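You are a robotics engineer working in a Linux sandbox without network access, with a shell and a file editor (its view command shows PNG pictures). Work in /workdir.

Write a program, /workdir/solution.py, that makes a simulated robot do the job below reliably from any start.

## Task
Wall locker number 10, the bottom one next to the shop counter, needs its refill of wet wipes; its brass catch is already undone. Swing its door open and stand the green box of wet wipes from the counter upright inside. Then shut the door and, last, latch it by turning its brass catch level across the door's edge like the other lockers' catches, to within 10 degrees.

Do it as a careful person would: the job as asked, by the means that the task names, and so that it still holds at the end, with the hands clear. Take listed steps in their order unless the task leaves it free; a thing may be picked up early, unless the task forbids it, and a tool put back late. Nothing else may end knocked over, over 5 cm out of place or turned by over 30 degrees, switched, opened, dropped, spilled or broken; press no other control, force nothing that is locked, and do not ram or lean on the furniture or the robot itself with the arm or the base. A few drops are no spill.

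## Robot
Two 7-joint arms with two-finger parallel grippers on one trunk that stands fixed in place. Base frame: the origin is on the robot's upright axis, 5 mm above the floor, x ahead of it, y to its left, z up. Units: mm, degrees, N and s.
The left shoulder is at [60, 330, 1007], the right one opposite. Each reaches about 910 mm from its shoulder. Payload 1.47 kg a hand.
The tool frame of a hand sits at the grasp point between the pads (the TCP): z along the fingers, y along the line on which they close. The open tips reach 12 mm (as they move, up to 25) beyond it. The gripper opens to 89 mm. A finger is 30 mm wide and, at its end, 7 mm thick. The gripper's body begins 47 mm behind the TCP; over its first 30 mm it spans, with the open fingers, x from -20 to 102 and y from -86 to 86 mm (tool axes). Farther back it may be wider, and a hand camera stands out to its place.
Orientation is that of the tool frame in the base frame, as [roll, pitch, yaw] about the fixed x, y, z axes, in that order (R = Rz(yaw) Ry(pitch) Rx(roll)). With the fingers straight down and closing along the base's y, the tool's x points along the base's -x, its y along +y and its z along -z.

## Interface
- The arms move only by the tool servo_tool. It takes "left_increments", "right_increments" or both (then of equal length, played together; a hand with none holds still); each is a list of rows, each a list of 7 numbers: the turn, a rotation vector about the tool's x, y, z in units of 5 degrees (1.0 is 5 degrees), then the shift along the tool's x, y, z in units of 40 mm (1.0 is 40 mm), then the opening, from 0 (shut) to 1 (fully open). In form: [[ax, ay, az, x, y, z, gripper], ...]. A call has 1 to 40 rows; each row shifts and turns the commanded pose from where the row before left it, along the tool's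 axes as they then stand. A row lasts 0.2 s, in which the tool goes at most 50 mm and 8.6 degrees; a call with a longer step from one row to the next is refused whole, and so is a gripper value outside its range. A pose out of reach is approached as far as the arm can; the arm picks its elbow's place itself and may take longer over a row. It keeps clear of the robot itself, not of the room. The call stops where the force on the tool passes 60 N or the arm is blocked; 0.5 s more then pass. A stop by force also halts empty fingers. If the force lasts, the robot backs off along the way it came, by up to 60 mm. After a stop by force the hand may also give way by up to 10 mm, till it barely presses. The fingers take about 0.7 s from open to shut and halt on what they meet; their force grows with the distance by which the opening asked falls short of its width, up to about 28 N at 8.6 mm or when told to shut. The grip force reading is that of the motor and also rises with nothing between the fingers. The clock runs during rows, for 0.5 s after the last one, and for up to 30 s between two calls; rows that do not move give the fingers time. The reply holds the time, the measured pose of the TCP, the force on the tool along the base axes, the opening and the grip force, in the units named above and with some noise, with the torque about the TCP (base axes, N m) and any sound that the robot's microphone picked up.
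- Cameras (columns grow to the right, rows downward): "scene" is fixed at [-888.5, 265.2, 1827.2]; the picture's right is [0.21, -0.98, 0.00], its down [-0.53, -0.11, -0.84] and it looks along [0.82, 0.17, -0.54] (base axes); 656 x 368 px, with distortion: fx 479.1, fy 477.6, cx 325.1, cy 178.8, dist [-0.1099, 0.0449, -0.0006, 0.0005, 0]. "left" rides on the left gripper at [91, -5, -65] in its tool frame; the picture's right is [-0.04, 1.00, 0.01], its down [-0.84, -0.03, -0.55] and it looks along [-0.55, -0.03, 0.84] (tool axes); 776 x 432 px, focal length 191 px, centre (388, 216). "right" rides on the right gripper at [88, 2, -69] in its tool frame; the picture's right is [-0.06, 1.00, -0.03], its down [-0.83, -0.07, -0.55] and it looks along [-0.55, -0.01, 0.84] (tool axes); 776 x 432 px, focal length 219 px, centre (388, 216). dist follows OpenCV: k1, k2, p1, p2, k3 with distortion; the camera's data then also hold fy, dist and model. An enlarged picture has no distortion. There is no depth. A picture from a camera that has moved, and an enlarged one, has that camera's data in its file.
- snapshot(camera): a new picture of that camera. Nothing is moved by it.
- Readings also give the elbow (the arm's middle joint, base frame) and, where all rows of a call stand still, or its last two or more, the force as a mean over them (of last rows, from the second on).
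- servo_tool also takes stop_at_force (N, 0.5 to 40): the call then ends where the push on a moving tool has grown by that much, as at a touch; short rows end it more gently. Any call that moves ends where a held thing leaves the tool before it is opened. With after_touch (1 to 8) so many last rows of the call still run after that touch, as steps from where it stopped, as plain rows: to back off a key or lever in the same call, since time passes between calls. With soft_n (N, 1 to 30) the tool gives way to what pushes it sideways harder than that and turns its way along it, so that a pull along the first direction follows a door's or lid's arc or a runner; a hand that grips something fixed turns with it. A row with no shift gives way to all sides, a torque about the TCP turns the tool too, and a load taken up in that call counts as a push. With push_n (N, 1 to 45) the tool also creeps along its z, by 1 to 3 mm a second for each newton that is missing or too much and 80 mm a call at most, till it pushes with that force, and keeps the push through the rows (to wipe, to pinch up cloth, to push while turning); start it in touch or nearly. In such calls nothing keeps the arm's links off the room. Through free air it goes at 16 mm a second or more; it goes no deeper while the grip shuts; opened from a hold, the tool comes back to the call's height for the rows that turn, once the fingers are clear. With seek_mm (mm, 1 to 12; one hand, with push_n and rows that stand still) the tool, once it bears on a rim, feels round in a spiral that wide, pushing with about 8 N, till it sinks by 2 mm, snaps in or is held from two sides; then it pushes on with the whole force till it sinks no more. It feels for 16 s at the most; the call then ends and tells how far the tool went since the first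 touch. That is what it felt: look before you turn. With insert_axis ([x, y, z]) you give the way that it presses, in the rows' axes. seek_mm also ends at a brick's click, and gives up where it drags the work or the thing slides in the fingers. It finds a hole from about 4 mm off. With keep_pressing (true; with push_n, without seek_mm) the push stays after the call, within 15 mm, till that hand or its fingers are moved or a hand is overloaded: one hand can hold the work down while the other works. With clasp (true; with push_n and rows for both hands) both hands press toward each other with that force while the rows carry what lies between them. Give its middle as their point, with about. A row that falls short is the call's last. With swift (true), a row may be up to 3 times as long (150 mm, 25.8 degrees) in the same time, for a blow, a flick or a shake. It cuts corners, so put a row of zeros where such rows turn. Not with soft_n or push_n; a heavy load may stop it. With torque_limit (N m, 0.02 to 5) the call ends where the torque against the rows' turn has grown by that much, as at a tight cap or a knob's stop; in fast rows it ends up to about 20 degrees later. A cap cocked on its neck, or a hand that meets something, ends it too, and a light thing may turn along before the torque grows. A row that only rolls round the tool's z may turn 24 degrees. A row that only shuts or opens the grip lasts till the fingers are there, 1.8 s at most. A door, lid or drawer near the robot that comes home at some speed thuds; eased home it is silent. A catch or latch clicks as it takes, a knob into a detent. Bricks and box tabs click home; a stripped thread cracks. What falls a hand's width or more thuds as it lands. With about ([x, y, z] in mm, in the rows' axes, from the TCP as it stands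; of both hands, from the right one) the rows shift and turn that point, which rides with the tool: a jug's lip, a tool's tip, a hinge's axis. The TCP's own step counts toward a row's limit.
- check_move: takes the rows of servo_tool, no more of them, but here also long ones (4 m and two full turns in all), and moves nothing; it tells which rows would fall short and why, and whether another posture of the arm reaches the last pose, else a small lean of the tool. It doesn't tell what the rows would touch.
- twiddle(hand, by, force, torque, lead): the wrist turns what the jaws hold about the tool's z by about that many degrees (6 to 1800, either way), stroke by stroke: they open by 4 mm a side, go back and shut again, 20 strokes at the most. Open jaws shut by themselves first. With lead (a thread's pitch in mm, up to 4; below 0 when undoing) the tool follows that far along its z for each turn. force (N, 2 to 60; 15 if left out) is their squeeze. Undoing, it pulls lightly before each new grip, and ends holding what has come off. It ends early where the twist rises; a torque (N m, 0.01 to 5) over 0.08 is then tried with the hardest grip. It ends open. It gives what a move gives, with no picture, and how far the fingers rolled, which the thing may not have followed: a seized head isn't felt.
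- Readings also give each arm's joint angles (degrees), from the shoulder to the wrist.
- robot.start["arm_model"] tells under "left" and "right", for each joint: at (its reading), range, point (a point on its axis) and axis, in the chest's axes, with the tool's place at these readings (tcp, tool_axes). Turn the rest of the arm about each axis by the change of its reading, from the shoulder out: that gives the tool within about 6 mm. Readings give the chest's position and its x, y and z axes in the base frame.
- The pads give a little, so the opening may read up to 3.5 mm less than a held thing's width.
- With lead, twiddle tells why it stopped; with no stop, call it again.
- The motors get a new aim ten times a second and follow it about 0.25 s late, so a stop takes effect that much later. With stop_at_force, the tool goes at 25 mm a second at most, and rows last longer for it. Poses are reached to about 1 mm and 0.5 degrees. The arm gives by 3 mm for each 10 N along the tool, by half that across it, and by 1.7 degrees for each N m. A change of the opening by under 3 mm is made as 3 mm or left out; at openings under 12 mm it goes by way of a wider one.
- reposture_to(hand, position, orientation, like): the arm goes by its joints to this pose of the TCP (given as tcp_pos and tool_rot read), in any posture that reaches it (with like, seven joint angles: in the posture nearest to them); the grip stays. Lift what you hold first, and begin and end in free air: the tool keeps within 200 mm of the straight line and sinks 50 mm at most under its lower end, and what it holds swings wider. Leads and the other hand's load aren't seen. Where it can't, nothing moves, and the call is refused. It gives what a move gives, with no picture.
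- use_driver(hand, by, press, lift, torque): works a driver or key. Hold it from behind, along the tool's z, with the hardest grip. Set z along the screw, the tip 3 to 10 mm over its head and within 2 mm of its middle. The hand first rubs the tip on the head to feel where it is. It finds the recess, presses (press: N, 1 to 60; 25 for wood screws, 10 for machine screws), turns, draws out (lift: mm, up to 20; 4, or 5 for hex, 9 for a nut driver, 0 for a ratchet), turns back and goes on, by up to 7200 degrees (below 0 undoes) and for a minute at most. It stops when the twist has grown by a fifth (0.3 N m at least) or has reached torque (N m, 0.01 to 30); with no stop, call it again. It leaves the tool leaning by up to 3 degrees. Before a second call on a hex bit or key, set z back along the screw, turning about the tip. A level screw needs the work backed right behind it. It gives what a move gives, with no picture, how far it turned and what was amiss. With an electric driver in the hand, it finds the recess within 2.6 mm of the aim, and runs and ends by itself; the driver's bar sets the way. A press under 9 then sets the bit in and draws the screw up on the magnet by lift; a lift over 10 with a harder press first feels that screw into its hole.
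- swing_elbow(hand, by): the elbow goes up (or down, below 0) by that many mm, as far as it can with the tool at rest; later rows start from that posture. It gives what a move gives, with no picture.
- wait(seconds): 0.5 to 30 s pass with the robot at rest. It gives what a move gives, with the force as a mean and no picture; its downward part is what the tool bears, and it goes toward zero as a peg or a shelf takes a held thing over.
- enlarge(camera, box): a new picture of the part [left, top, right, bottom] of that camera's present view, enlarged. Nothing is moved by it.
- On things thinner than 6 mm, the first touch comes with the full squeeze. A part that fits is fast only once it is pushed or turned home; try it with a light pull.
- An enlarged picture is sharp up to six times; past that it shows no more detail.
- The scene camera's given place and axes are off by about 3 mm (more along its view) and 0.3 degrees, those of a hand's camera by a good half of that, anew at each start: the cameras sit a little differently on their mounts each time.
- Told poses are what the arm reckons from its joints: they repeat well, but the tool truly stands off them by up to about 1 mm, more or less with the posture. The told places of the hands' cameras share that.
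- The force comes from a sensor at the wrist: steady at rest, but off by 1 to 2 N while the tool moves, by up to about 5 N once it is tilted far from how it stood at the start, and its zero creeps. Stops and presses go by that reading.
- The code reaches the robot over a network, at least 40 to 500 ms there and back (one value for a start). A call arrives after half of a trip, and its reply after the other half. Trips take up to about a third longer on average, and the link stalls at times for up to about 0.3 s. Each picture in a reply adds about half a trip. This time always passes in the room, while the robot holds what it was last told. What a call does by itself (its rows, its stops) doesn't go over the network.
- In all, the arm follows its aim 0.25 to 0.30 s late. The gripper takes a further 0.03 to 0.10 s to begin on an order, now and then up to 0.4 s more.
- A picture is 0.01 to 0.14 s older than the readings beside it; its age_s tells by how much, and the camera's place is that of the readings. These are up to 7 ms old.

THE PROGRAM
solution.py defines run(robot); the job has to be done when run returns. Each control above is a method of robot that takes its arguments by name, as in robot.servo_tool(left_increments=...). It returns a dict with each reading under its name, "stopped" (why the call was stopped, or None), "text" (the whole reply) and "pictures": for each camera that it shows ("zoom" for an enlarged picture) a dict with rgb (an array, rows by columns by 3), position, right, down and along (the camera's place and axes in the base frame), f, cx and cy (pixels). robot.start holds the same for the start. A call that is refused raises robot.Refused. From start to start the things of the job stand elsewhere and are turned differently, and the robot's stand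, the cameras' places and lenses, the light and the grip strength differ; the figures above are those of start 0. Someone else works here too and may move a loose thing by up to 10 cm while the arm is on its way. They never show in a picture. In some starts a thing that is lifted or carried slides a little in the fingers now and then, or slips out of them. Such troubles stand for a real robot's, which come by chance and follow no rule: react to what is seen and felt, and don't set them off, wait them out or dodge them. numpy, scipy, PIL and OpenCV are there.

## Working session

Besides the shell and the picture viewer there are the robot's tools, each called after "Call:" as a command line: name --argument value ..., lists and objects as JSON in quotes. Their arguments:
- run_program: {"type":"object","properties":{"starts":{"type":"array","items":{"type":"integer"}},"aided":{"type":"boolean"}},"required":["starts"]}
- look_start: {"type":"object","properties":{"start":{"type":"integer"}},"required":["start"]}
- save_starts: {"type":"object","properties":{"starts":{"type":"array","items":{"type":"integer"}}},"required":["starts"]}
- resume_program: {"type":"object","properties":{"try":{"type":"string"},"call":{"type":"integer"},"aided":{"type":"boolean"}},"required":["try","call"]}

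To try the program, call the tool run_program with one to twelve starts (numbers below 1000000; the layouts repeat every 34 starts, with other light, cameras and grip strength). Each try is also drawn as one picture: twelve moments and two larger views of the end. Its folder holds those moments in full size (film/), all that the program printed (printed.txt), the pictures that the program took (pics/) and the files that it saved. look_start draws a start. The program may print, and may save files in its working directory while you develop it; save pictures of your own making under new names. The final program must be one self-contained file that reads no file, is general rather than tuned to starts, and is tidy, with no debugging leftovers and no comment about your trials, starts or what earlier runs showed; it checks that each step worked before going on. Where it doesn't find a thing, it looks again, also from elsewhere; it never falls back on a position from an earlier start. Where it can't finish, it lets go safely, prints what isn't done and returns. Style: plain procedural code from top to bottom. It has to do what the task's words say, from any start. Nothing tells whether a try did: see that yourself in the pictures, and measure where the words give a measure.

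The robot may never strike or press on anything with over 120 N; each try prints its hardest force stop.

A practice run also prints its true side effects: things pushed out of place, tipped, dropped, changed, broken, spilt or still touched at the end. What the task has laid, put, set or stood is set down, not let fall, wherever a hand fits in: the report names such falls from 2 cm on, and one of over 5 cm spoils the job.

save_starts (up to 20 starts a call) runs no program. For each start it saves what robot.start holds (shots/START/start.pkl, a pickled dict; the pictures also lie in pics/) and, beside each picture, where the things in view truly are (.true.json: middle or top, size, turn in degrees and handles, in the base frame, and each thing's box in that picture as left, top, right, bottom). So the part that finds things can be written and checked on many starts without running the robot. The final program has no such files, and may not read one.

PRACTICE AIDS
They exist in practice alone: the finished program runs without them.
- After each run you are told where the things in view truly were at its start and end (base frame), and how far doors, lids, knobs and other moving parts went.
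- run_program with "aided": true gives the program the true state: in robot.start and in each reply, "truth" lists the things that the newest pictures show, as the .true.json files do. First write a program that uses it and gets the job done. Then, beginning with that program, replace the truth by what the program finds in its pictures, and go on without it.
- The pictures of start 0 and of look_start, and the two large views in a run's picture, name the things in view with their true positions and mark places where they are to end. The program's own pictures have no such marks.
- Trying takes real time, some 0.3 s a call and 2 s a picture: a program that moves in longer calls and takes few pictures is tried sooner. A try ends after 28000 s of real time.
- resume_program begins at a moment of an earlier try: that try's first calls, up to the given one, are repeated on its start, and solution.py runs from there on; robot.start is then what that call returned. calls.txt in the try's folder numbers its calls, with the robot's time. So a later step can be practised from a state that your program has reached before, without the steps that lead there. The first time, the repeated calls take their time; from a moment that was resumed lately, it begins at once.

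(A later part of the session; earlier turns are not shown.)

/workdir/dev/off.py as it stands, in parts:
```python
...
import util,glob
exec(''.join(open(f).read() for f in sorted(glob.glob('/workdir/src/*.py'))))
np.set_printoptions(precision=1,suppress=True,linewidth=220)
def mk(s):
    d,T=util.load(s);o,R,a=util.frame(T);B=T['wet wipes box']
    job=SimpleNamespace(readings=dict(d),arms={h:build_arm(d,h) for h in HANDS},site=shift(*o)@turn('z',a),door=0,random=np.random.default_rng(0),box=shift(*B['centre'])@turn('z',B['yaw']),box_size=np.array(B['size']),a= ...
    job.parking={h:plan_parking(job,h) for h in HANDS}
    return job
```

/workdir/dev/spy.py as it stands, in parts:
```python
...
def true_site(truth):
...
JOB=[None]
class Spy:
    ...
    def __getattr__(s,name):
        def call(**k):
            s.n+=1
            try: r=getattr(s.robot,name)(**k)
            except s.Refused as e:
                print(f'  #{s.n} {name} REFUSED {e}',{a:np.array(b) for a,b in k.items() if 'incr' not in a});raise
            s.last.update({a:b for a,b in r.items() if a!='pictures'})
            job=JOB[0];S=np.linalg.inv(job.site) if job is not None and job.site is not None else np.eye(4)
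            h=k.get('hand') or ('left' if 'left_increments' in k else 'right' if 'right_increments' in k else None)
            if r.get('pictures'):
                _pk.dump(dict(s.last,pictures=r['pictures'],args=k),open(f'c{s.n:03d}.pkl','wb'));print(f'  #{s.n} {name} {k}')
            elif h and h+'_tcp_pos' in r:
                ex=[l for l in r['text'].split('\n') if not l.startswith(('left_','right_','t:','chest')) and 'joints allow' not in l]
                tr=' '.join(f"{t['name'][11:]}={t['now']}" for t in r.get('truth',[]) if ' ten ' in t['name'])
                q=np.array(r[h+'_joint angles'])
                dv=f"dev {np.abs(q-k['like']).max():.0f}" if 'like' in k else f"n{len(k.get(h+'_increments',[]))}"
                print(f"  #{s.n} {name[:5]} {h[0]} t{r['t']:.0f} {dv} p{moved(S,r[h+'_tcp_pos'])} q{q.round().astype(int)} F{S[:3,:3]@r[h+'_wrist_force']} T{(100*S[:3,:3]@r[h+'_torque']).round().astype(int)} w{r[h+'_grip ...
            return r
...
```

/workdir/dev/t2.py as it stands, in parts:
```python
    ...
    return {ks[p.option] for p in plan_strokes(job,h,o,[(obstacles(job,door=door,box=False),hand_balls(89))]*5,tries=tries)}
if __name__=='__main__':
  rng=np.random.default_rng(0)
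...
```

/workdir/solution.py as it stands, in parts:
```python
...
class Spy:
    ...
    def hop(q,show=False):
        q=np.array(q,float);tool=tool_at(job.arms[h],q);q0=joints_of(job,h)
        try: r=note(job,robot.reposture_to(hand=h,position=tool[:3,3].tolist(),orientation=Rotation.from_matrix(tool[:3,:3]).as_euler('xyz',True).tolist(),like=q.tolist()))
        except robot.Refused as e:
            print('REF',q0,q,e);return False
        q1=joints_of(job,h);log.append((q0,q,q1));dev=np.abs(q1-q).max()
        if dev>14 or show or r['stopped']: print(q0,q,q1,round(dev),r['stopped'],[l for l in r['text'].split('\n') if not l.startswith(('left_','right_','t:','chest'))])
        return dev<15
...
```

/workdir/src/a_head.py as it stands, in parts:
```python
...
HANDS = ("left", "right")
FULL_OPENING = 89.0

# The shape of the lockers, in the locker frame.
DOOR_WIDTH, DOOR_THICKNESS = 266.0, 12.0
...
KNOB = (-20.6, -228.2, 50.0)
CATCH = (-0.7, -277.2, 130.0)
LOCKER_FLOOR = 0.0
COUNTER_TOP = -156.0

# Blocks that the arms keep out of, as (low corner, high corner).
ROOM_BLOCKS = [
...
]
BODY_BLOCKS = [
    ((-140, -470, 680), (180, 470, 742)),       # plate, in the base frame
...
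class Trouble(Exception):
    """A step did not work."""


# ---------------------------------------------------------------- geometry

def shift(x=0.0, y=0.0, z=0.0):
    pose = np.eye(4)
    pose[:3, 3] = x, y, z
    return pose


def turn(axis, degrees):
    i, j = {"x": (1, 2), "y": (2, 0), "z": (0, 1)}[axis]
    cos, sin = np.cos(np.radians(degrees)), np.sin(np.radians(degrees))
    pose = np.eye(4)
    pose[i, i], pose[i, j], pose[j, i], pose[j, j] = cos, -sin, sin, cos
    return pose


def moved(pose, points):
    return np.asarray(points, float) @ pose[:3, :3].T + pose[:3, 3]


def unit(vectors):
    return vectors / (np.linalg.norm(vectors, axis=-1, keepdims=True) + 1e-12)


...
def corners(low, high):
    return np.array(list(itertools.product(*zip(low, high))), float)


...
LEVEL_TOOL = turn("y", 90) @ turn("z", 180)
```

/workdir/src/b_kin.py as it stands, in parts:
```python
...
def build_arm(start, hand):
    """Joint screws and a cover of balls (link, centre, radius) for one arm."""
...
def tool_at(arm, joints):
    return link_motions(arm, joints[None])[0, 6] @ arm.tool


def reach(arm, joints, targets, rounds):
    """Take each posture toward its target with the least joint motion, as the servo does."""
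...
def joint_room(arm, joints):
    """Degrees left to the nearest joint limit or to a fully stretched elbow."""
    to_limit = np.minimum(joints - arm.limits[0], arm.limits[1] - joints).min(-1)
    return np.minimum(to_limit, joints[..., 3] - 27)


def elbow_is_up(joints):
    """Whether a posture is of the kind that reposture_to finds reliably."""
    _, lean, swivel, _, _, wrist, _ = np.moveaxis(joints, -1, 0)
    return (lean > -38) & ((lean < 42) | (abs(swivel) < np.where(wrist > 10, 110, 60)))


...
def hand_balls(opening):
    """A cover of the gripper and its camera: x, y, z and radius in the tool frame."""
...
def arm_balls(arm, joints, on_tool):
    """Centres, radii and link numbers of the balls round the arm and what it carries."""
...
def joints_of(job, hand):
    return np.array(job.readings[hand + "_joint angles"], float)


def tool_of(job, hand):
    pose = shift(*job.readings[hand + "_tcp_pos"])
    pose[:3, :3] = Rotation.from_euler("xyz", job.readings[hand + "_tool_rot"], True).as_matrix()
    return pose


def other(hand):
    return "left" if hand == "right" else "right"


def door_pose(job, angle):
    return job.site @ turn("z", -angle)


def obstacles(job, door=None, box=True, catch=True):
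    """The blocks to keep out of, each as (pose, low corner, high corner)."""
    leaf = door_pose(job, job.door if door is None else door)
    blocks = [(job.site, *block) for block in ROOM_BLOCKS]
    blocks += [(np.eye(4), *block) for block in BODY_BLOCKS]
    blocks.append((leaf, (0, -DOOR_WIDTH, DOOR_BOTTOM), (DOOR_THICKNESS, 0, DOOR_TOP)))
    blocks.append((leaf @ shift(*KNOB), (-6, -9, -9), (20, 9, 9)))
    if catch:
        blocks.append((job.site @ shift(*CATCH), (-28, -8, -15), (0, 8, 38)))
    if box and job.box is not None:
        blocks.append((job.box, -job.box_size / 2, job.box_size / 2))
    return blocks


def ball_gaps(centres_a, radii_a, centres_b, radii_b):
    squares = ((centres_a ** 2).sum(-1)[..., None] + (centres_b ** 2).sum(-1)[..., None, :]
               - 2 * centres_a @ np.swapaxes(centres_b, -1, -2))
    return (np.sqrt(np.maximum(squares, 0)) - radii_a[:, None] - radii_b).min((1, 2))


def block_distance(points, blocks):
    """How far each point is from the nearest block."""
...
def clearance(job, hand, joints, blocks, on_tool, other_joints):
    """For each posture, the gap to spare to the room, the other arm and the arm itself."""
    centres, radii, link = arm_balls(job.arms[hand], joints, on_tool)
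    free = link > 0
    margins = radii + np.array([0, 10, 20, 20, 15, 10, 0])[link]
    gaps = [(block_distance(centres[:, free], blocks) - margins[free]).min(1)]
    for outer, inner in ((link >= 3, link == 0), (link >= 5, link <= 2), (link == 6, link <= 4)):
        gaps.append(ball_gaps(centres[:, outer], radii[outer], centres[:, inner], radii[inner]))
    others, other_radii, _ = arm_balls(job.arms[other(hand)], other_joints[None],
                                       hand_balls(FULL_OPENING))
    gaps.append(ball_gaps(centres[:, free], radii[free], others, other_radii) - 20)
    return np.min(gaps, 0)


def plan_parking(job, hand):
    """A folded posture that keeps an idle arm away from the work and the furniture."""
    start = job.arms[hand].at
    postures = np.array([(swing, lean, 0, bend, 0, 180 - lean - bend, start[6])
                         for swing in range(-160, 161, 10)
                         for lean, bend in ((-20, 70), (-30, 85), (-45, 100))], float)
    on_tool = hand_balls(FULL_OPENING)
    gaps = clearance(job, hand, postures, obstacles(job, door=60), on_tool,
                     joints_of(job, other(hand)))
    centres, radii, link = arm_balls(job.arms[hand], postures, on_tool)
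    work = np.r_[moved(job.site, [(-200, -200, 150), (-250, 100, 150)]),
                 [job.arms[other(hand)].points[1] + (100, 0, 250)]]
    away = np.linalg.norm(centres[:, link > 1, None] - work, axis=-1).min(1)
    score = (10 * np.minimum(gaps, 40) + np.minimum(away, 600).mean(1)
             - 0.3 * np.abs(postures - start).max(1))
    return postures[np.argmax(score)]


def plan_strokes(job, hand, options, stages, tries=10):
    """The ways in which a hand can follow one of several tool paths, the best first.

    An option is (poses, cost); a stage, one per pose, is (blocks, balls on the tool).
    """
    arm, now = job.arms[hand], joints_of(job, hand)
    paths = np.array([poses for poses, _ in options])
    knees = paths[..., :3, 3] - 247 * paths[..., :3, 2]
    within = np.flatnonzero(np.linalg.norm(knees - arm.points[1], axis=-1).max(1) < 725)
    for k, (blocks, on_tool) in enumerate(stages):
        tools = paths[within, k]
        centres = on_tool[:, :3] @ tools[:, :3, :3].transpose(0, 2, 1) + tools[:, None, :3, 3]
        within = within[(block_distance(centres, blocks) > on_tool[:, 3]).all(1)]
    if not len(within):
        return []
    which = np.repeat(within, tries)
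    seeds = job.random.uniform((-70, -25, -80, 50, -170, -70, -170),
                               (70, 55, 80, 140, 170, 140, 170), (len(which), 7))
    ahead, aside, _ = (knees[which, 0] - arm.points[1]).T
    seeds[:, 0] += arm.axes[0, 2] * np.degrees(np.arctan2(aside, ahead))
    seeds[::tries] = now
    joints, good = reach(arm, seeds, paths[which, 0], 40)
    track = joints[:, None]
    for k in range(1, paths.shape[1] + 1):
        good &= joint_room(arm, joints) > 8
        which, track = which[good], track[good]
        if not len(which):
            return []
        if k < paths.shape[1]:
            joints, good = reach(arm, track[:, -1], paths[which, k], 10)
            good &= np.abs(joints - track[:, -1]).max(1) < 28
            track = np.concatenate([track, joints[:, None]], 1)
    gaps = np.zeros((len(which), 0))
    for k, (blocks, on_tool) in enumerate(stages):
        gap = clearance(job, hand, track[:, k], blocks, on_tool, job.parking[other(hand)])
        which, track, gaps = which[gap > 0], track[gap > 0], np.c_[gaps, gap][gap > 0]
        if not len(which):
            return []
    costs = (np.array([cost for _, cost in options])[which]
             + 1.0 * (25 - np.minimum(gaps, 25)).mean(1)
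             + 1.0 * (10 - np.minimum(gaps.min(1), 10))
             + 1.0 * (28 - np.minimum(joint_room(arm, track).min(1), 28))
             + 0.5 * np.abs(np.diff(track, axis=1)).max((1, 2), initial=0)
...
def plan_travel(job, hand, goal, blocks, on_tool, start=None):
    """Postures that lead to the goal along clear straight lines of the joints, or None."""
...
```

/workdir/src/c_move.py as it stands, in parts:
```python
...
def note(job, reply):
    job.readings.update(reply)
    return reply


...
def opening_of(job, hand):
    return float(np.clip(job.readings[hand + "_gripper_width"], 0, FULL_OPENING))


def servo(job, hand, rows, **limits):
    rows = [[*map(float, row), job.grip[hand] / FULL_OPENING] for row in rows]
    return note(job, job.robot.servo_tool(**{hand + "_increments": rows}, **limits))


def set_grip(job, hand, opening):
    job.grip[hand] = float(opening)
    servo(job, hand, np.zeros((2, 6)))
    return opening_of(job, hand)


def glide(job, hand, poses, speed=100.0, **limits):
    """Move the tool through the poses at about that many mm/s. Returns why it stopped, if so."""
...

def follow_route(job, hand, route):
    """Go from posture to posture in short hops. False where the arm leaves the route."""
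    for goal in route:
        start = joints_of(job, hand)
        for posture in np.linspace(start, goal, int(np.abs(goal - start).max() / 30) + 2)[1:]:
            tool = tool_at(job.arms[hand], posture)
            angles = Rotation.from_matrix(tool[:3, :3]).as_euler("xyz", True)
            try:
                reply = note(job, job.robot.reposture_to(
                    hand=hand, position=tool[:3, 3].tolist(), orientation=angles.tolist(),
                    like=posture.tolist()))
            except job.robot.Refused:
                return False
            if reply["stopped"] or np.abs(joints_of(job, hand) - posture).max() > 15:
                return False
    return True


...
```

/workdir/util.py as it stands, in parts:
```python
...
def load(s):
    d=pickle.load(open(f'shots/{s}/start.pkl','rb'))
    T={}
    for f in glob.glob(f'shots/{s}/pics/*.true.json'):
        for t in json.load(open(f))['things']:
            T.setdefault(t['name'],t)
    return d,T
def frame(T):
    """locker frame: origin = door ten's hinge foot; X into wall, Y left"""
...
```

```bash
cd /workdir && python - <<'E'
s=open('src/b_kin.py').read()
s=s.replace('''def obstacles(job, door=None, box=True, catch=True):''','''def box_pose(job):
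    """job.box is given in the base frame, or in the tool frame of the hand that holds it."""
    return tool_of(job, job.holder) @ job.box if job.holder else job.box


def box_balls(job, pose):
    quarter = job.box_size * (0.25, 0, 0.25)
    centres = moved(pose, np.unique(corners(-quarter, quarter), axis=0))
    return np.c_[centres, np.full(4, np.linalg.norm(job.box_size / 2 - quarter))]


def obstacles(job, door=None, box=True, catch=True):''')
s=s.replace("blocks.append((job.box, -job.box_size / 2","blocks.append((box_pose(job), -job.box_size / 2")
s=s.replace('''    gaps.append(ball_gaps(centres[:, free], radii[free], others, other_radii) - 20)
''','''    other_margins = other_radii + LINK_MARGINS[other_link]
    gaps.append(ball_gaps(centres[:, free], margins[free], others, other_margins))
''').replace("others, other_radii, _ = arm_balls(job.arms[other(hand)], other_joints[None],\n                                       hand_balls","others, other_radii, other_link = arm_balls(job.arms[other(hand)], other_joints[None],\n                                                hand_balls").replace("np.array([0, 10, 20, 20, 15, 10, 0])[link]","LINK_MARGINS[link]")
s=s.replace("def plan_strokes(job, hand, options, stages, tries=10):","def plan_strokes(job, hand, options, stages, tries=14, other_joints=None, slack=0):")
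s=s.replace('''is (blocks, balls on the tool).
''','''is (blocks, balls on the tool).
    The other arm counts as parked unless its joints are given.
''')
s=s.replace('''    paths = np.array([poses for poses, _ in options])
''','''    if other_joints is None:
        other_joints = job.parking[other(hand)]
    paths = np.array([poses for poses, _ in options])
''')
s=s.replace("> on_tool[:, 3]).all(1)]","> on_tool[:, 3] - slack).all(1)]").replace("good &= joint_room(arm, joints) > 8\n","good &= joint_room(arm, joints) > 8 - slack\n")
s=s.replace("gap = clearance(job, hand, track[:, k], blocks, on_tool, job.parking[other(hand)])","gap = clearance(job, hand, track[:, k], blocks, on_tool, other_joints) + slack")
s=s.replace('''    on_tool = hand_balls(FULL_OPENING)
    gaps = clearance(job, hand, postures, obstacles(job, door=60), on_tool,''','''    on_tool = np.r_[hand_balls(FULL_OPENING), [(0, 0, 45, 90)]]
    gaps = clearance(job, hand, postures, obstacles(job, door=60), on_tool,''')
open('src/b_kin.py','w').write(s)

s=open('src/a_head.py').read()
s=s.replace('''FULL_OPENING = 89.0
''','''FULL_OPENING = 89.0
LINK_MARGINS = np.array([0, 10, 20, 20, 15, 10, 0])
''').replace('''COUNTER_TOP = -156.0
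''','''COUNTER_TOP = -156.0
DOOR_OPEN = 84.0
''').replace('''BODY_BLOCKS = [''','''OVER_COUNTER = ((-480, 115, -156), (200, 400, -20))  # where a loose box may turn up
BODY_BLOCKS = [''')
open('src/a_head.py','w').write(s)

s=open('src/c_move.py').read()
a=s.index("def follow_route")
s=s[:a]+'''def hop(job, hand, posture):
    """Go to a posture near the present one. Returns why it stopped, if so."""
    arm = job.arms[hand]
    if elbow_is_up(posture):
        tool = tool_at(arm, posture)
        angles = Rotation.from_matrix(tool[:3, :3]).as_euler("xyz", True)
        try:
            return note(job, job.robot.reposture_to(
                hand=hand, position=tool[:3, 3].tolist(), orientation=angles.tolist(),
                like=posture.tolist()))["stopped"]
        except job.robot.Refused:
            pass
    between = np.linspace(joints_of(job, hand), posture, 6)[1:]
    return glide(job, hand, [tool_at(arm, joints) for joints in between], speed=150)


def posture_gap(arm, first, second):
    """How far apart the links stand in two postures."""
    centres = arm_balls(arm, np.array([first, second]), hand_balls(FULL_OPENING))[0]
    return np.linalg.norm(centres[0] - centres[1], axis=1).max()


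def follow_route(job, hand, route):
    """Go from posture to posture in short hops. False where the arm leaves the route."""
    for goal in route:
        start = joints_of(job, hand)
        for posture in np.linspace(start, goal, int(np.abs(goal - start).max() / 35) + 2)[1:]:
            stopped = hop(job, hand, posture)
            check_hold(job)
            if stopped or posture_gap(job.arms[hand], joints_of(job, hand), posture) > 40:
                return False
    return True


def check_hold(job):
    """Raise Slipped if the box has left the hand that held it."""
    if job.holder and opening_of(job, job.holder) < job.box_size[1] - 15:
        job.box, job.holder = box_pose(job), None
        raise Slipped("the box slipped out of the hand")


def travel(job, hand, goal):
    """Bring an arm to a posture round everything known to be in the way."""
    on_tool, blocks = hand_balls(opening_of(job, hand)), obstacles(job, box=job.holder != hand)
    if job.holder == hand:
        on_tool = np.r_[on_tool, box_balls(job, job.box)]
    elif not job.holder:
        blocks.append((job.site, *OVER_COUNTER))
    for _ in range(6):
        route = plan_travel(job, hand, goal, blocks, on_tool)
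        if route is None:
            return False
        if follow_route(job, hand, route):
            return True
    return False


def park(job, hand):
    parked = posture_gap(job.arms[hand], joints_of(job, hand), job.parking[hand]) <= 40
    return parked or travel(job, hand, job.parking[hand])


def best_first(strokes):
    return sorted(strokes, key=lambda stroke: stroke.cost)


def line_up(job, strokes, purpose, opening=None):
    """Go to the start of the best stroke that can be reached, with the other arm parked."""
    for stroke in best_first(strokes)[:12]:
        if opening is not None and job.grip[stroke.hand] != opening:
            set_grip(job, stroke.hand, opening)
        if park(job, other(stroke.hand)) and travel(job, stroke.hand, stroke.track[0]):
            return stroke
    raise Trouble(f"found no clear way to {purpose}")


def can_follow(job, hand, poses, stages):
    """Whether the hand can go through these poses from its present posture."""
    return bool(plan_strokes(job, hand, [(poses, 0)], stages, tries=1, slack=5,
                             other_joints=joints_of(job, other(hand))))


'''
open('src/c_move.py','w').write(s)
s=open('src/a_head.py').read()
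s=s.replace('''    """A step did not work."""
''','''    """A step did not work."""


class Slipped(Trouble):
    """The box has left the hand."""
''')
open('src/a_head.py','w').write(s)
E
cat > src/g_box.py <<'E'
# ---------------------------------------------------------------- handling the box

def box_grasps(job, pitches, anchors, skews):
    """Grasps across the box's thickness, in the box's frame.

    An anchor is how far the fingers aim in from the box's end and down from its top.
    A skew is the share of the slant between jaws and box that the opening allows.
    """
    half, grasps = job.box_size / 2, []
    front = np.array([(x, y, -47) for x in range(-24, 25, 12) for y in range(-44, 45, 22)]
                     + [(x, y, -60) for x in (72, 110) for y in (-20, 20)])
    for pitch, (inward, below), skew, roll in itertools.product(pitches, anchors, skews, (0, 180)):
        slant = skew * min(90 - job.box_size[1], 24)
        line = shift(inward - half[0], 0, half[2] - below) @ turn("y", pitch)
        for depth in range(4, -13, -2):
            tool = (line @ shift(depth - 8) @ turn("z", slant) @ shift(8)
                    @ LEVEL_TOOL @ turn("z", roll))
            if block_distance(moved(tool, front), [(np.eye(4), -half, half)]).min() > 7:
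                break
        bite = (half - np.abs(tool[:3, 3])).min()
        if bite > 14:
            for end in (turn("z", 0), turn("z", 180)):
                grasps.append(SimpleNamespace(tool=end @ tool, way=(end @ line)[:3, 0],
                                              cost=1.5 * abs(slant) + 1.5 * max(24 - bite, 0)))
    return grasps


def backed(grasp, back, up=0.0):
    return shift(*(0, 0, up) - back * grasp.way) @ grasp.tool


def pick_path(box, grasp):
    """Look, come near, grasp and lift in two steps."""
    return [box @ backed(grasp, *offset)
            for offset in ((105, 55), (50, 8), (0, 0), (0, 35), (15, 75))]


def close_on_box(job, hand, box):
    """Shut the jaws on the box. True if they hold it."""
    if abs(set_grip(job, hand, 0) - job.box_size[1] - 5) > 13:
        set_grip(job, hand, FULL_OPENING)
        return False
    job.holder, job.box = hand, np.linalg.inv(tool_of(job, hand)) @ box
    return True


def pick_up_box(job):
    for _ in range(6):
        find_box(job)
        grasps = box_grasps(job, (10, 20, 30, 40, 52, 66, 82),
                            ((24, 20), (26, 36), (26, 58), (44, 28)), np.linspace(-1, 1, 7))
        options = [(pick_path(job.box, grasp), grasp.cost) for grasp in grasps]
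        room, on_tool = obstacles(job, box=False), hand_balls(FULL_OPENING)
        stages = [(room + [(job.site, *OVER_COUNTER)], on_tool)] + [(room, on_tool)] * 4
        strokes = [s for hand in HANDS for s in plan_strokes(job, hand, options, stages)]
        stroke = line_up(job, strokes, "the box", FULL_OPENING)
        hand, grasp = stroke.hand, grasps[stroke.option]
        if not approach_box(job, hand, lambda: pick_path(job.box, grasp), stages):
            continue
        path = pick_path(job.box, grasp)
        if close_on_box(job, hand, job.box):
            glide(job, hand, path[3:], speed=60)
            if opening_of(job, hand) > job.box_size[1] - 15:
                return
            job.box, job.holder = box_pose(job), None
            set_grip(job, hand, FULL_OPENING)
        glide(job, hand, path[1::-1])
    raise Trouble("could not pick up the box")


def approach_box(job, hand, path, stages):
    """Bring the open jaws round the box, looking twice on the way. False if that fails."""
    start = tool_of(job, hand)
    for step, allowed in ((1, 30), (2, 12)):
        aimed = path()[2]
        if not (sight_box(job, hand) and np.linalg.norm((path()[2] - aimed)[:3, 3]) < allowed
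                and can_follow(job, hand, path()[1:], stages[1:])
                and not glide(job, hand, path()[1:step + 1], stop_at_force=6)):
            glide(job, hand, [start], speed=60)
            return False
    return True


def place_options(job, grasp):
    """Paths that carry the box into the locker, set it down and draw the hand out."""
    length, thickness, height = job.box_size
    facing = turn("z", 0 if grasp[0, 2] > 0 else 180)
    options = []
    for angle, depth, lift in itertools.product(range(-15, 61, 15), (32, 22), (18, 10)):
        cos, sin = np.cos(np.radians(angle)), np.sin(np.radians(angle))
        extent = length * cos + thickness * abs(sin)
        spot = shift(depth + extent / 2, -136 + 55 * sin, LOCKER_FLOOR + height / 2)
        held = turn("z", angle) @ facing @ grasp
        for slope in {0, np.tan(np.radians(angle / 2))}:
            carry = [shift(-back, -back * slope, lift) @ spot @ held
                     for back in np.linspace(depth + extent + 30, 0, 5)]
            leave = [shift(-back * cos, -back * sin, 3) @ spot @ held for back in (50, 110)]
            options.append(([job.site @ pose for pose in (*carry, spot @ held, *leave)],
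                            0.25 * abs(angle) + (32 - depth) + (18 - lift)))
    return options


def plan_placing(job, hand, grasp, tries=30):
    room = obstacles(job, door=max(job.door, DOOR_OPEN - 2), box=False)
    stages = ([(room, hand_balls(job.box_size[1]))] * 5 + [(room, hand_balls(FULL_OPENING))] * 3)
    return plan_strokes(job, hand, place_options(job, grasp), stages, tries)


def hand_over(job):
    """Pass the box to the other hand, in a grasp that fits into the locker if there is one."""
    giver, taker = job.holder, other(job.holder)
    held = np.linalg.inv(job.box)
    release = SimpleNamespace(tool=held, way=unit(held[:3, 2] * (1, 0, 1)))
    grasps = [grasp for grasp in box_grasps(job, (10, 20, 30), ((26, 36), (26, 58)), (0,))
              if grasp.tool[0, 3] * held[0, 3] < 0]
    for grasp in grasps:
        grasp.cost += min([s.cost for s in plan_placing(job, taker, grasp.tool, 12)] + [150])
    spots = [shift(x, y, z) @ turn("z", angle) for x in (280, 370) for y in (-120, 0, 120)
             for z in (1080, 1220) for angle in range(0, 360, 30)]
    spots = [spot for spot in spots
             if (spot @ held)[1, 3] * (1 if giver == "left" else -1)
             > spot[1, 3] * (1 if giver == "left" else -1) + 1]
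    room, on_tool = obstacles(job, box=False), hand_balls(FULL_OPENING)
    stages = [(room, on_tool)] * 3

    def path(spot, grasp):
        return [spot @ backed(grasp, back) for back in (110, 50, 0)]

    offers, plans = {}, []
    for offer in plan_strokes(job, giver, [(path(spot, release)[::-1], 0) for spot in spots],
                              [(room, np.r_[on_tool, box_balls(job, job.box)])] + stages[1:]):
        offers.setdefault(offer.option, offer)
    for offer in list(offers.values())[:25]:
        options = [(path(spots[offer.option], grasp), grasp.cost + offer.cost) for grasp in grasps]
        for take in plan_strokes(job, taker, options, stages, other_joints=offer.track[0])[:1]:
            take.offer = offer
            plans.append(take)
    set_grip(job, taker, FULL_OPENING)
    for take in best_first(plans)[:6]:
        grasp = grasps[take.option]
        if not (park(job, taker) and travel(job, giver, take.offer.track[0])
                and travel(job, taker, take.track[0])
                and approach_box(job, taker, lambda: path(box_pose(job), grasp), stages)):
            continue
        box, giving = box_pose(job), tool_of(job, giver)
        if close_on_box(job, taker, box):
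            set_grip(job, giver, FULL_OPENING)
            glide(job, giver, [shift(*box[:3, :3] @ release.way * -110) @ giving], speed=80)
            check_hold(job)
            return
        glide(job, taker, path(box, grasp)[:1])
    raise Trouble("could not pass the box to the other hand")


def place_box(job, strokes):
    stroke = line_up(job, strokes, "the open locker")
    hand, planned = stroke.hand, job.box
    sight_box(job, hand)
    poses = stroke.poses @ planned @ np.linalg.inv(job.box)
    if glide(job, hand, poses[:5], stop_at_force=6):
        check_hold(job)
        glide(job, hand, poses[:1], speed=60)
        return
    touched = glide(job, hand, [shift(z=-12) @ poses[5]], speed=10, stop_at_force=3)
    check_hold(job)
    if not touched:
        glide(job, hand, poses[4::-1], speed=60)
        return
    job.box, job.holder = box_pose(job), None
    set_grip(job, hand, FULL_OPENING)
    glide(job, hand, poses[6:], speed=60)
    job.stowed = box_is_stowed(job, hand)


E
cat > src/h_door.py <<'E'
# ---------------------------------------------------------------- door and catch

KNOB_OPENING, CATCH_OPENING = 50.0, 35.0


def free_hands(job):
    return [hand for hand in HANDS if hand != job.holder]


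def door_path(job, goal, roll, first_tilt, last_tilt):
    """Come to the knob, swing the door to the goal and draw back. The knob pivots in the pads."""
    swing = [door_pose(job, angle) @ shift(*KNOB) @ LEVEL_TOOL @ turn("z", roll) @ turn("y", tilt)
             @ shift(z=-16) for angle, tilt in np.linspace((job.door, first_tilt),
                                                           (goal, last_tilt), 9)]
    return [swing[0] @ shift(z=-60), swing[0] @ shift(z=-25), *swing,
            swing[-1] @ shift(z=-25), swing[-1] @ shift(z=-50)]


def door_stages(job, goal):
    angles = np.pad(np.linspace(job.door, goal, 9), 2, "edge")
    return [(obstacles(job, door=angle, box=not job.holder), hand_balls(KNOB_OPENING))
            for angle in angles]


def plan_swing(job, goal):
    styles = list(itertools.product(range(0, 360, 30), *[(-25, 0, 25, 50)] * 2))
    options = [(door_path(job, goal, roll, first, last),
                0.4 * abs(last - first) + 0.1 * (abs(first) + abs(last)))
               for roll, first, last in styles]
    strokes = [s for hand in free_hands(job)
               for s in plan_strokes(job, hand, options, door_stages(job, goal))]
    for stroke in strokes:
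        stroke.style = styles[stroke.option]
    return strokes


def swing_door(job, goal, strokes):
    stroke = line_up(job, strokes, "the door's knob", KNOB_OPENING)
    hand = stroke.hand
    sight_locker(job, hand)
    path = door_path(job, goal, *stroke.style)
    if (np.linalg.norm((path[2] - stroke.poses[2])[:3, 3]) > 25
            or not can_follow(job, hand, path, door_stages(job, goal))):
        return
    if not glide(job, hand, path[:3], stop_at_force=8) and 15 < set_grip(job, hand, 0) < 28:
        stopped = glide(job, hand, path[3:10], speed=50) or glide(job, hand, path[10:11], speed=20)
        if goal == 0 and not stopped:
            glide(job, hand, [shift(*6 * job.site[:3, 0]) @ path[10]], speed=5, stop_at_force=8)
        job.door = goal
    set_grip(job, hand, KNOB_OPENING)
    glide(job, hand, [tool_of(job, hand) @ shift(z=-50)], speed=60)
    sight_locker(job, hand)


def catch_path(job, flip, tilt):
    """Come to the catch's fin, turn it level and draw back."""
    twist = [job.site @ shift(*CATCH) @ turn("x", angle - 90) @ shift(-16) @ LEVEL_TOOL
             @ turn("z", flip) @ turn("y", tilt) @ shift(z=-19)
             for angle in np.linspace(job.catch, 0, 7)]
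    return [twist[0] @ shift(z=-55), *twist, twist[-1] @ shift(z=-55)]


def turn_catch(job):
    styles = list(itertools.product((0, 180), (-20, 0, 20, 40)))
    options = [(catch_path(job, *style), 0.5 * abs(style[1])) for style in styles]
    stages = [(obstacles(job, catch=False), hand_balls(CATCH_OPENING))] * 9
    strokes = [s for hand in HANDS for s in plan_strokes(job, hand, options, stages, tries=80)]
    stroke = line_up(job, strokes, "the catch", CATCH_OPENING)
    hand = stroke.hand
    sight_locker(job, hand)
    path = catch_path(job, *styles[stroke.option])
    if job.door > 1.5 or not can_follow(job, hand, path, stages):
        return
    if not glide(job, hand, path[:2], stop_at_force=8) and 3 < set_grip(job, hand, 0) < 12:
        if not glide(job, hand, path[2:-1], speed=50):
            job.catch = 0
    set_grip(job, hand, CATCH_OPENING)
    glide(job, hand, [tool_of(job, hand) @ shift(z=-55)], speed=60)
    sight_locker(job, hand)


E
cat > src/i_main.py <<'E'
# ---------------------------------------------------------------- the job

def next_step(job):
    """Do what the state of the job calls for. False once nothing is left to do."""
    if job.stowed:
        if job.door > 1.5:
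            swing_door(job, 0, plan_swing(job, 0))
        elif abs(job.catch) > 5:
            turn_catch(job)
        else:
            return False
    elif not job.holder:
        pick_up_box(job)
    elif job.door < DOOR_OPEN - 6:
        strokes = plan_swing(job, DOOR_OPEN)
        if strokes:
            swing_door(job, DOOR_OPEN, strokes)
        else:
            hand_over(job)
    else:
        strokes = plan_placing(job, job.holder, np.linalg.inv(job.box))
        if strokes:
            place_box(job, strokes)
        else:
            hand_over(job)
    return True


def run(robot):
    job = SimpleNamespace(
        robot=robot, readings=dict(robot.start), random=np.random.default_rng(0),
        arms={hand: build_arm(robot.start, hand) for hand in HANDS},
        grip={hand: FULL_OPENING for hand in HANDS}, parking={},
        site=None, door=0.0, catch=90.0, box=None, box_size=None, holder=None, stowed=False)
    find_lockers(job)
    job.parking = {hand: plan_parking(job, hand) for hand in HANDS}
    for _ in range(16):
        try:
            if not next_step(job):
                print("Done")
                return
        except Slipped as trouble:
            print(trouble)
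        except Trouble as trouble:
            print(trouble)
            break
    print("Not done")
E
cat > dev/aid.py <<'E'
def truth(job,key):
    for t in job.readings.get('truth',[]):
        if key in t['name']:return t
def find_lockers(job):
    job.site=true_site(job.readings['truth']);JOB[0]=job;np.save('site.npy',job.site)
def find_box(job):
    for c in ('scene',*HANDS):
        note(job,job.robot.snapshot(camera=c));B=truth(job,'wipes')
        if B:
            job.box=shift(*B['centre'])@turn('z',B['yaw']);job.box_size=np.array(B['size']);print('BOX',B)
            if B['tilt']>5:raise Trouble('fallen')
            return
    raise Trouble('no box')
def sight_box(job,hand):
    note(job,job.robot.snapshot(camera=hand));B=truth(job,'wipes')
    if not B:return False
    old=box_pose(job);oy=np.degrees(np.arctan2(old[1,0],old[0,0]));dy=(B['yaw']-oy+90)%180-90
    print('SIGHT',B,'delta',B['centre']-old[:3,3],round(dy,1),'own tilt',np.degrees(np.arccos(min(1,old[2,2]))).round(1))
    new=shift(*B['centre'])@turn('z',dy)@shift(*-old[:3,3])@old
    job.box=np.linalg.inv(tool_of(job,job.holder))@new if job.holder else new
    return True
def sight_locker(job,hand):
    note(job,job.robot.snapshot(camera=hand))
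    t=truth(job,'ten door');job.door=t['now'] if t else job.door
    t=truth(job,'ten catch');job.catch=t['now'] if t else job.catch
def box_is_stowed(job,hand):
    sight_box(job,hand);print('STOWED',moved(np.linalg.inv(job.site),job.box[:3,3]));return True
E
cat > dev/wrap.py <<'E'
def _trace(name):
    f=globals()[name]
    def g(job,*a,**k):
        print('>',name,*[x for x in a if isinstance(x,(str,int,float))]);t=_tm.process_time()
        r=f(job,*a,**k)
        if isinstance(r,SimpleNamespace): print('<',name,r.hand,r.option,getattr(r,'style',''),round(r.cost))
        elif r is False: print('<',name,'FALSE')
        return r
    globals()[name]=g
for _n in 'pick_up_box hand_over place_box swing_door turn_catch line_up travel approach_box can_follow close_on_box'.split():_trace(_n)
_run=run
def run(robot):
    import sys,io
    out=sys.stdout;sys.stdout=buf=io.StringIO()
    try:_run(Spy(robot))
    finally:
        sys.stdout=out;open('log.txt','w').write(buf.getvalue())
        L=buf.getvalue().split('\n')
        print(' | '.join(l[:60] for l in L if l and not l.startswith(('  #','> travel','> line_up','> can_f','> approach','> close','SIGHT','BOX'))))
E
python - <<'E'
s=open('/workdir/dev/spy.py').read()
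s=s.replace("_pk.dump(dict(s.last,pictures=r['pictures'],args=k),","_pk.dump(dict(s.last,pictures=r['pictures'],args=k,state={a:getattr(job,a,None) for a in 'site door catch box box_size holder stowed'.split()}),")
open('/workdir/dev/spy.py','w').write(s)
E
cat src/*.py dev/spy.py dev/aid.py dev/wrap.py > solution.py; python -c "import solution"
```

```text
(no output)
```

```bash
cd /workdir && cat > dev/fake.py <<'E'
import sys,time,glob;sys.path[:0]=['/workdir','/workdir/dev']
import util
exec(''.join(open(f).read() for f in sorted(glob.glob('/workdir/src/*.py'))))
np.set_printoptions(precision=1,suppress=True,linewidth=220)
class Fake:
    class Refused(Exception):pass
    def __init__(s,n):
        s.start,s.T=util.load(n);s.r={k:v for k,v in s.start.items() if k!='pictures'};s.arms={h:build_arm(s.start,h) for h in HANDS};s.hops=0;s.sh=0;s.job=None
        for h in HANDS:s.set(h,np.array(s.r[h+'_joint angles']))
    def set(s,h,q):
        T=tool_at(s.arms[h],q);s.r.update({h+'_joint angles':q,h+'_tcp_pos':T[:3,3],h+'_tool_rot':Rotation.from_matrix(T[:3,:3]).as_euler('xyz',True),'stopped':None,'text':''})
    def reposture_to(s,hand,position,orientation,like):
        s.hops+=1;s.set(hand,np.array(like));return dict(s.r)
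    def wait(s,seconds):return dict(s.r)
    def servo_tool(s,**k):
        h='left' if 'left_increments' in k else 'right';q=np.array(s.r[h+'_joint angles']);T=tool_at(s.arms[h],q)
        for row in k[h+'_increments']:
            D=shift(*np.array(row[3:6])*40);D[:3,:3]=Rotation.from_rotvec(np.radians(row[:3])*5).as_matrix();T=T@D
            q=reach(s.arms[h],q[None],T[None],10)[0][0]
        s.set(h,q);w=row[6]*89
        if w==0:
            w=s.r[h+'_gripper_width']
            w={89:s.job.box_size[1],50:22,35:6}.get(round(w),w)
        s.r[h+'_gripper_width']=w
        if k.get('stop_at_force')==3:s.r['stopped']='touch'
        return dict(s.r)
MOVE=[None]
def find_lockers(job):
    o,R,a=util.frame(job.robot.T);job.site=shift(*o)@turn('z',a);job.robot.job=job
def find_box(job):
    if job.box is not None:return
    B=job.robot.T['wet wipes box'];job.box=shift(*B['centre'])@turn('z',B['yaw']);job.box_size=sz=np.array(B['size'])
    rng=MOVE[0]
    while rng:
        a=rng.uniform(0,6.28);m=shift(*rng.uniform(40,100)*np.array([np.cos(a),np.sin(a)]))@np.linalg.inv(job.site)@job.box@turn('z',rng.uniform(-15,15));c=moved(m,corners(-sz/2,sz/2))
        if c[:,1].min()<115 or c[:,1].max()>(275 if c[:,0].max()>-215 else 360) or c[:,0].min()<-330: continue
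        job.box=job.site@m;break
def sight_box(job,hand):return True
def sight_locker(job,hand,*a):return True
def box_is_stowed(job,hand):return True
LOG=[]
def _trace(name):
    f=globals()[name]
    def g(job,*a,**k):
        r=f(job,*a,**k)
        if isinstance(r,SimpleNamespace): LOG.append(f"{a[1].split()[-1]}:{r.hand[0]}{round(r.cost)}{getattr(r,'style','')}".replace(' ',''))
        elif r is False: LOG.append('!'+name)
        elif name=='hand_over':
            g=np.linalg.inv(job.box);LOG.append(f'HO{round(np.degrees(np.arcsin(-g[2,2])))}{"du"[int(g[2,0]>0)]}')
        elif name=='hop':job.robot.sh+=not elbow_is_up(a[1])
        return r
    globals()[name]=g
for _n in 'hand_over line_up travel follow_route can_follow hop'.split():_trace(_n)
if __name__=='__main__':
    import builtins;P=print
    print=lambda *a:LOG.append(' '.join(map(str,a)))
    if len(sys.argv)>2:MOVE[0]=np.random.default_rng(int(sys.argv[2]))
    for n in eval(sys.argv[1]):
        r=Fake(n);t=time.time();LOG.clear();run(r);P(n,*LOG,f'hops {r.hops}+{r.sh} {time.time()-t:.0f}s',flush=True)
E
export OMP_NUM_THREADS=1; python dev/fake.py "range(0,17)" > /tmp/a.txt 2>&1 & python dev/fake.py "range(17,34)" >/tmp/b.txt 2>&1; wait; cat /tmp/a.txt /tmp/b.txt | cut -c1-300
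```

```text
0 !follow_route !follow_route !follow_route !follow_route !follow_route !follow_route !travel !follow_route !follow_route !follow_route !follow_route !follow_route !follow_route !travel !follow_route !follow_route !follow_route !follow_route !follow_route !follow_route !travel !follow_route !follow_
1 box:l12 HO20d knob:l33(120,25,25) locker:r22 knob:l32(330,-25,-25) catch:l20 Done hops 54+0 4s
2 !follow_route !follow_route !follow_route !follow_route !follow_route !follow_route !travel !follow_route !follow_route !follow_route !follow_route !follow_route !follow_route !travel !follow_route !follow_route !follow_route !follow_route !follow_route !follow_route !travel !follow_route !follow_
3 !follow_route box:l12 HO10d knob:l35(180,25,25) HO20d locker:l15 knob:l36(300,-25,-25) catch:l21 Done hops 66+1 4s
4 box:l17 HO30d knob:l45(270,-25,25) locker:r8 knob:l46(270,25,-25) catch:l23 Done hops 45+0 3s
5 box:r23 !travel !travel !travel knob:l48(270,-25,25) !travel HO10d !travel !travel !travel found no clear way to the open locker Not done hops 34+0 4s
6 box:r37 HO10d knob:r55(270,-25,25) !travel !travel !travel !travel !travel !travel could not pass the box to the other hand Not done hops 27+0 4s
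7 box:l12 HO20u knob:l33(150,25,25) HO20d locker:l14 knob:l34(120,25,25) catch:l22 Done hops 56+0 4s
8 box:r45 HO20u knob:r61(270,-25,50) !follow_route HO20d locker:r12 knob:r61(270,50,-25) catch:r36 Done hops 51+4 3s
9 found no clear way to the box Not done hops 0+0 0s
10 box:r11 HO20u !follow_route !follow_route !follow_route !follow_route !follow_route !follow_route !travel knob:r57(90,25,-25) HO20d locker:r30 !travel knob:r63(270,25,-25) !follow_route !follow_route !follow_route catch:r53 Done hops 53+16 5s
11 box:r10 knob:l47(270,-25,25) locker:r26 knob:l46(270,25,-25) catch:l23 Done hops 35+0 3s
12 box:l35 HO20d knob:l45(270,-25,25) locker:r8 knob:l46(270,25,-25) catch:l24 Done hops 44+0 3s
13 box:l9 HO30u knob:l37(330,-25,-25) HO20d locker:l18 !travel !travel !travel !travel !travel !travel !travel knob:l37(90,0,25) catch:l23 Done hops 55+0 7s
14 !follow_route !follow_route !follow_route !follow_route !follow_route !follow_route !travel !follow_route !follow_route !follow_route !follow_route !follow_route !follow_route !travel !follow_route !follow_route !follow_route !follow_route !follow_route !follow_route !travel !follow_route !follow
15 box:l13 HO20d knob:l45(270,-25,25) locker:r9 knob:l46(270,25,-25) catch:l23 Done hops 50+0 3s
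16 box:r14 knob:l48(270,-25,25) HO30u HO20d locker:r11 knob:l47(270,25,-25) catch:l25 Done hops 55+0 5s
17 !travel !travel !travel !travel !travel !travel !travel !travel !travel !travel !travel !travel found no clear way to the box Not done hops 0+0 4s
18 box:l10 !travel HO20d !travel !travel !travel !travel !travel !travel !travel !travel !travel !travel !travel !travel found no clear way to the door's knob Not done hops 23+0 8s
19 box:l12 HO20d knob:l34(120,25,25) HO20d locker:l14 !travel !travel !travel knob:l36(330,-25,-25) catch:l20 Done hops 66+0 5s
20 box:r10 HO30u knob:r62(270,0,50) !travel !travel !travel !travel !travel !travel could not pass the box to the other hand Not done hops 13+0 3s
21 box:l9 !travel !travel !travel !travel !travel !travel could not pass the box to the other hand Not done hops 21+0 3s
22 box:l12 HO30u knob:l37(120,25,0) HO20d locker:l14 knob:l35(330,-25,-25) catch:l20 Done hops 51+0 4s
23 box:l10 HO30u knob:l34(150,50,50) HO20d locker:l13 !travel !travel knob:l38(180,25,25) catch:r25 Done hops 57+8 6s
24 box:r11 HO10u knob:r61(270,-25,50) HO20d locker:r12 knob:r61(270,50,-25) catch:r32 Done hops 53+0 4s
25 box:l10 !travel !travel !travel !travel !travel !travel could not pass the box to the other hand Not done hops 19+0 4s
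26 box:l11 HO20d knob:l45(270,-25,25) locker:r9 knob:l46(270,25,-25) catch:l23 Done hops 48+0 3s
27 box:l12 HO20d knob:l49(270,-25,25) locker:r9 knob:l52(270,25,-25) catch:r25 Done hops 62+0 3s
28 box:l38 !travel !travel !travel !travel HO30d !travel !travel !travel !travel !travel !travel !travel !travel !travel !travel !travel !travel found no clear way to the door's knob Not done hops 20+0 5s
29 box:l11 HO20u knob:l33(120,25,25) HO20d locker:l15 !travel !travel !travel knob:l35(150,25,25) catch:l22 Done hops 57+0 6s
30 box:l14 HO20d knob:l35(0,-25,-25) locker:r29 knob:l35(150,25,25) catch:l22 Done hops 54+0 3s
31 box:l13 !travel HO30d !travel !travel !travel !travel !travel !travel !travel !travel !travel !travel !travel !travel found no clear way to the door's knob Not done hops 17+0 5s
32 box:l13 !travel !travel !travel !travel HO30d !travel !travel !travel !travel !travel !travel !travel !travel !travel !travel !travel !travel found no clear way to the door's knob Not done hops 17+3 5s
33 box:l14 HO30d knob:l45(270,-25,25) locker:r8 knob:l46(270,25,-25) catch:l22 Done hops 45+0 3s
```

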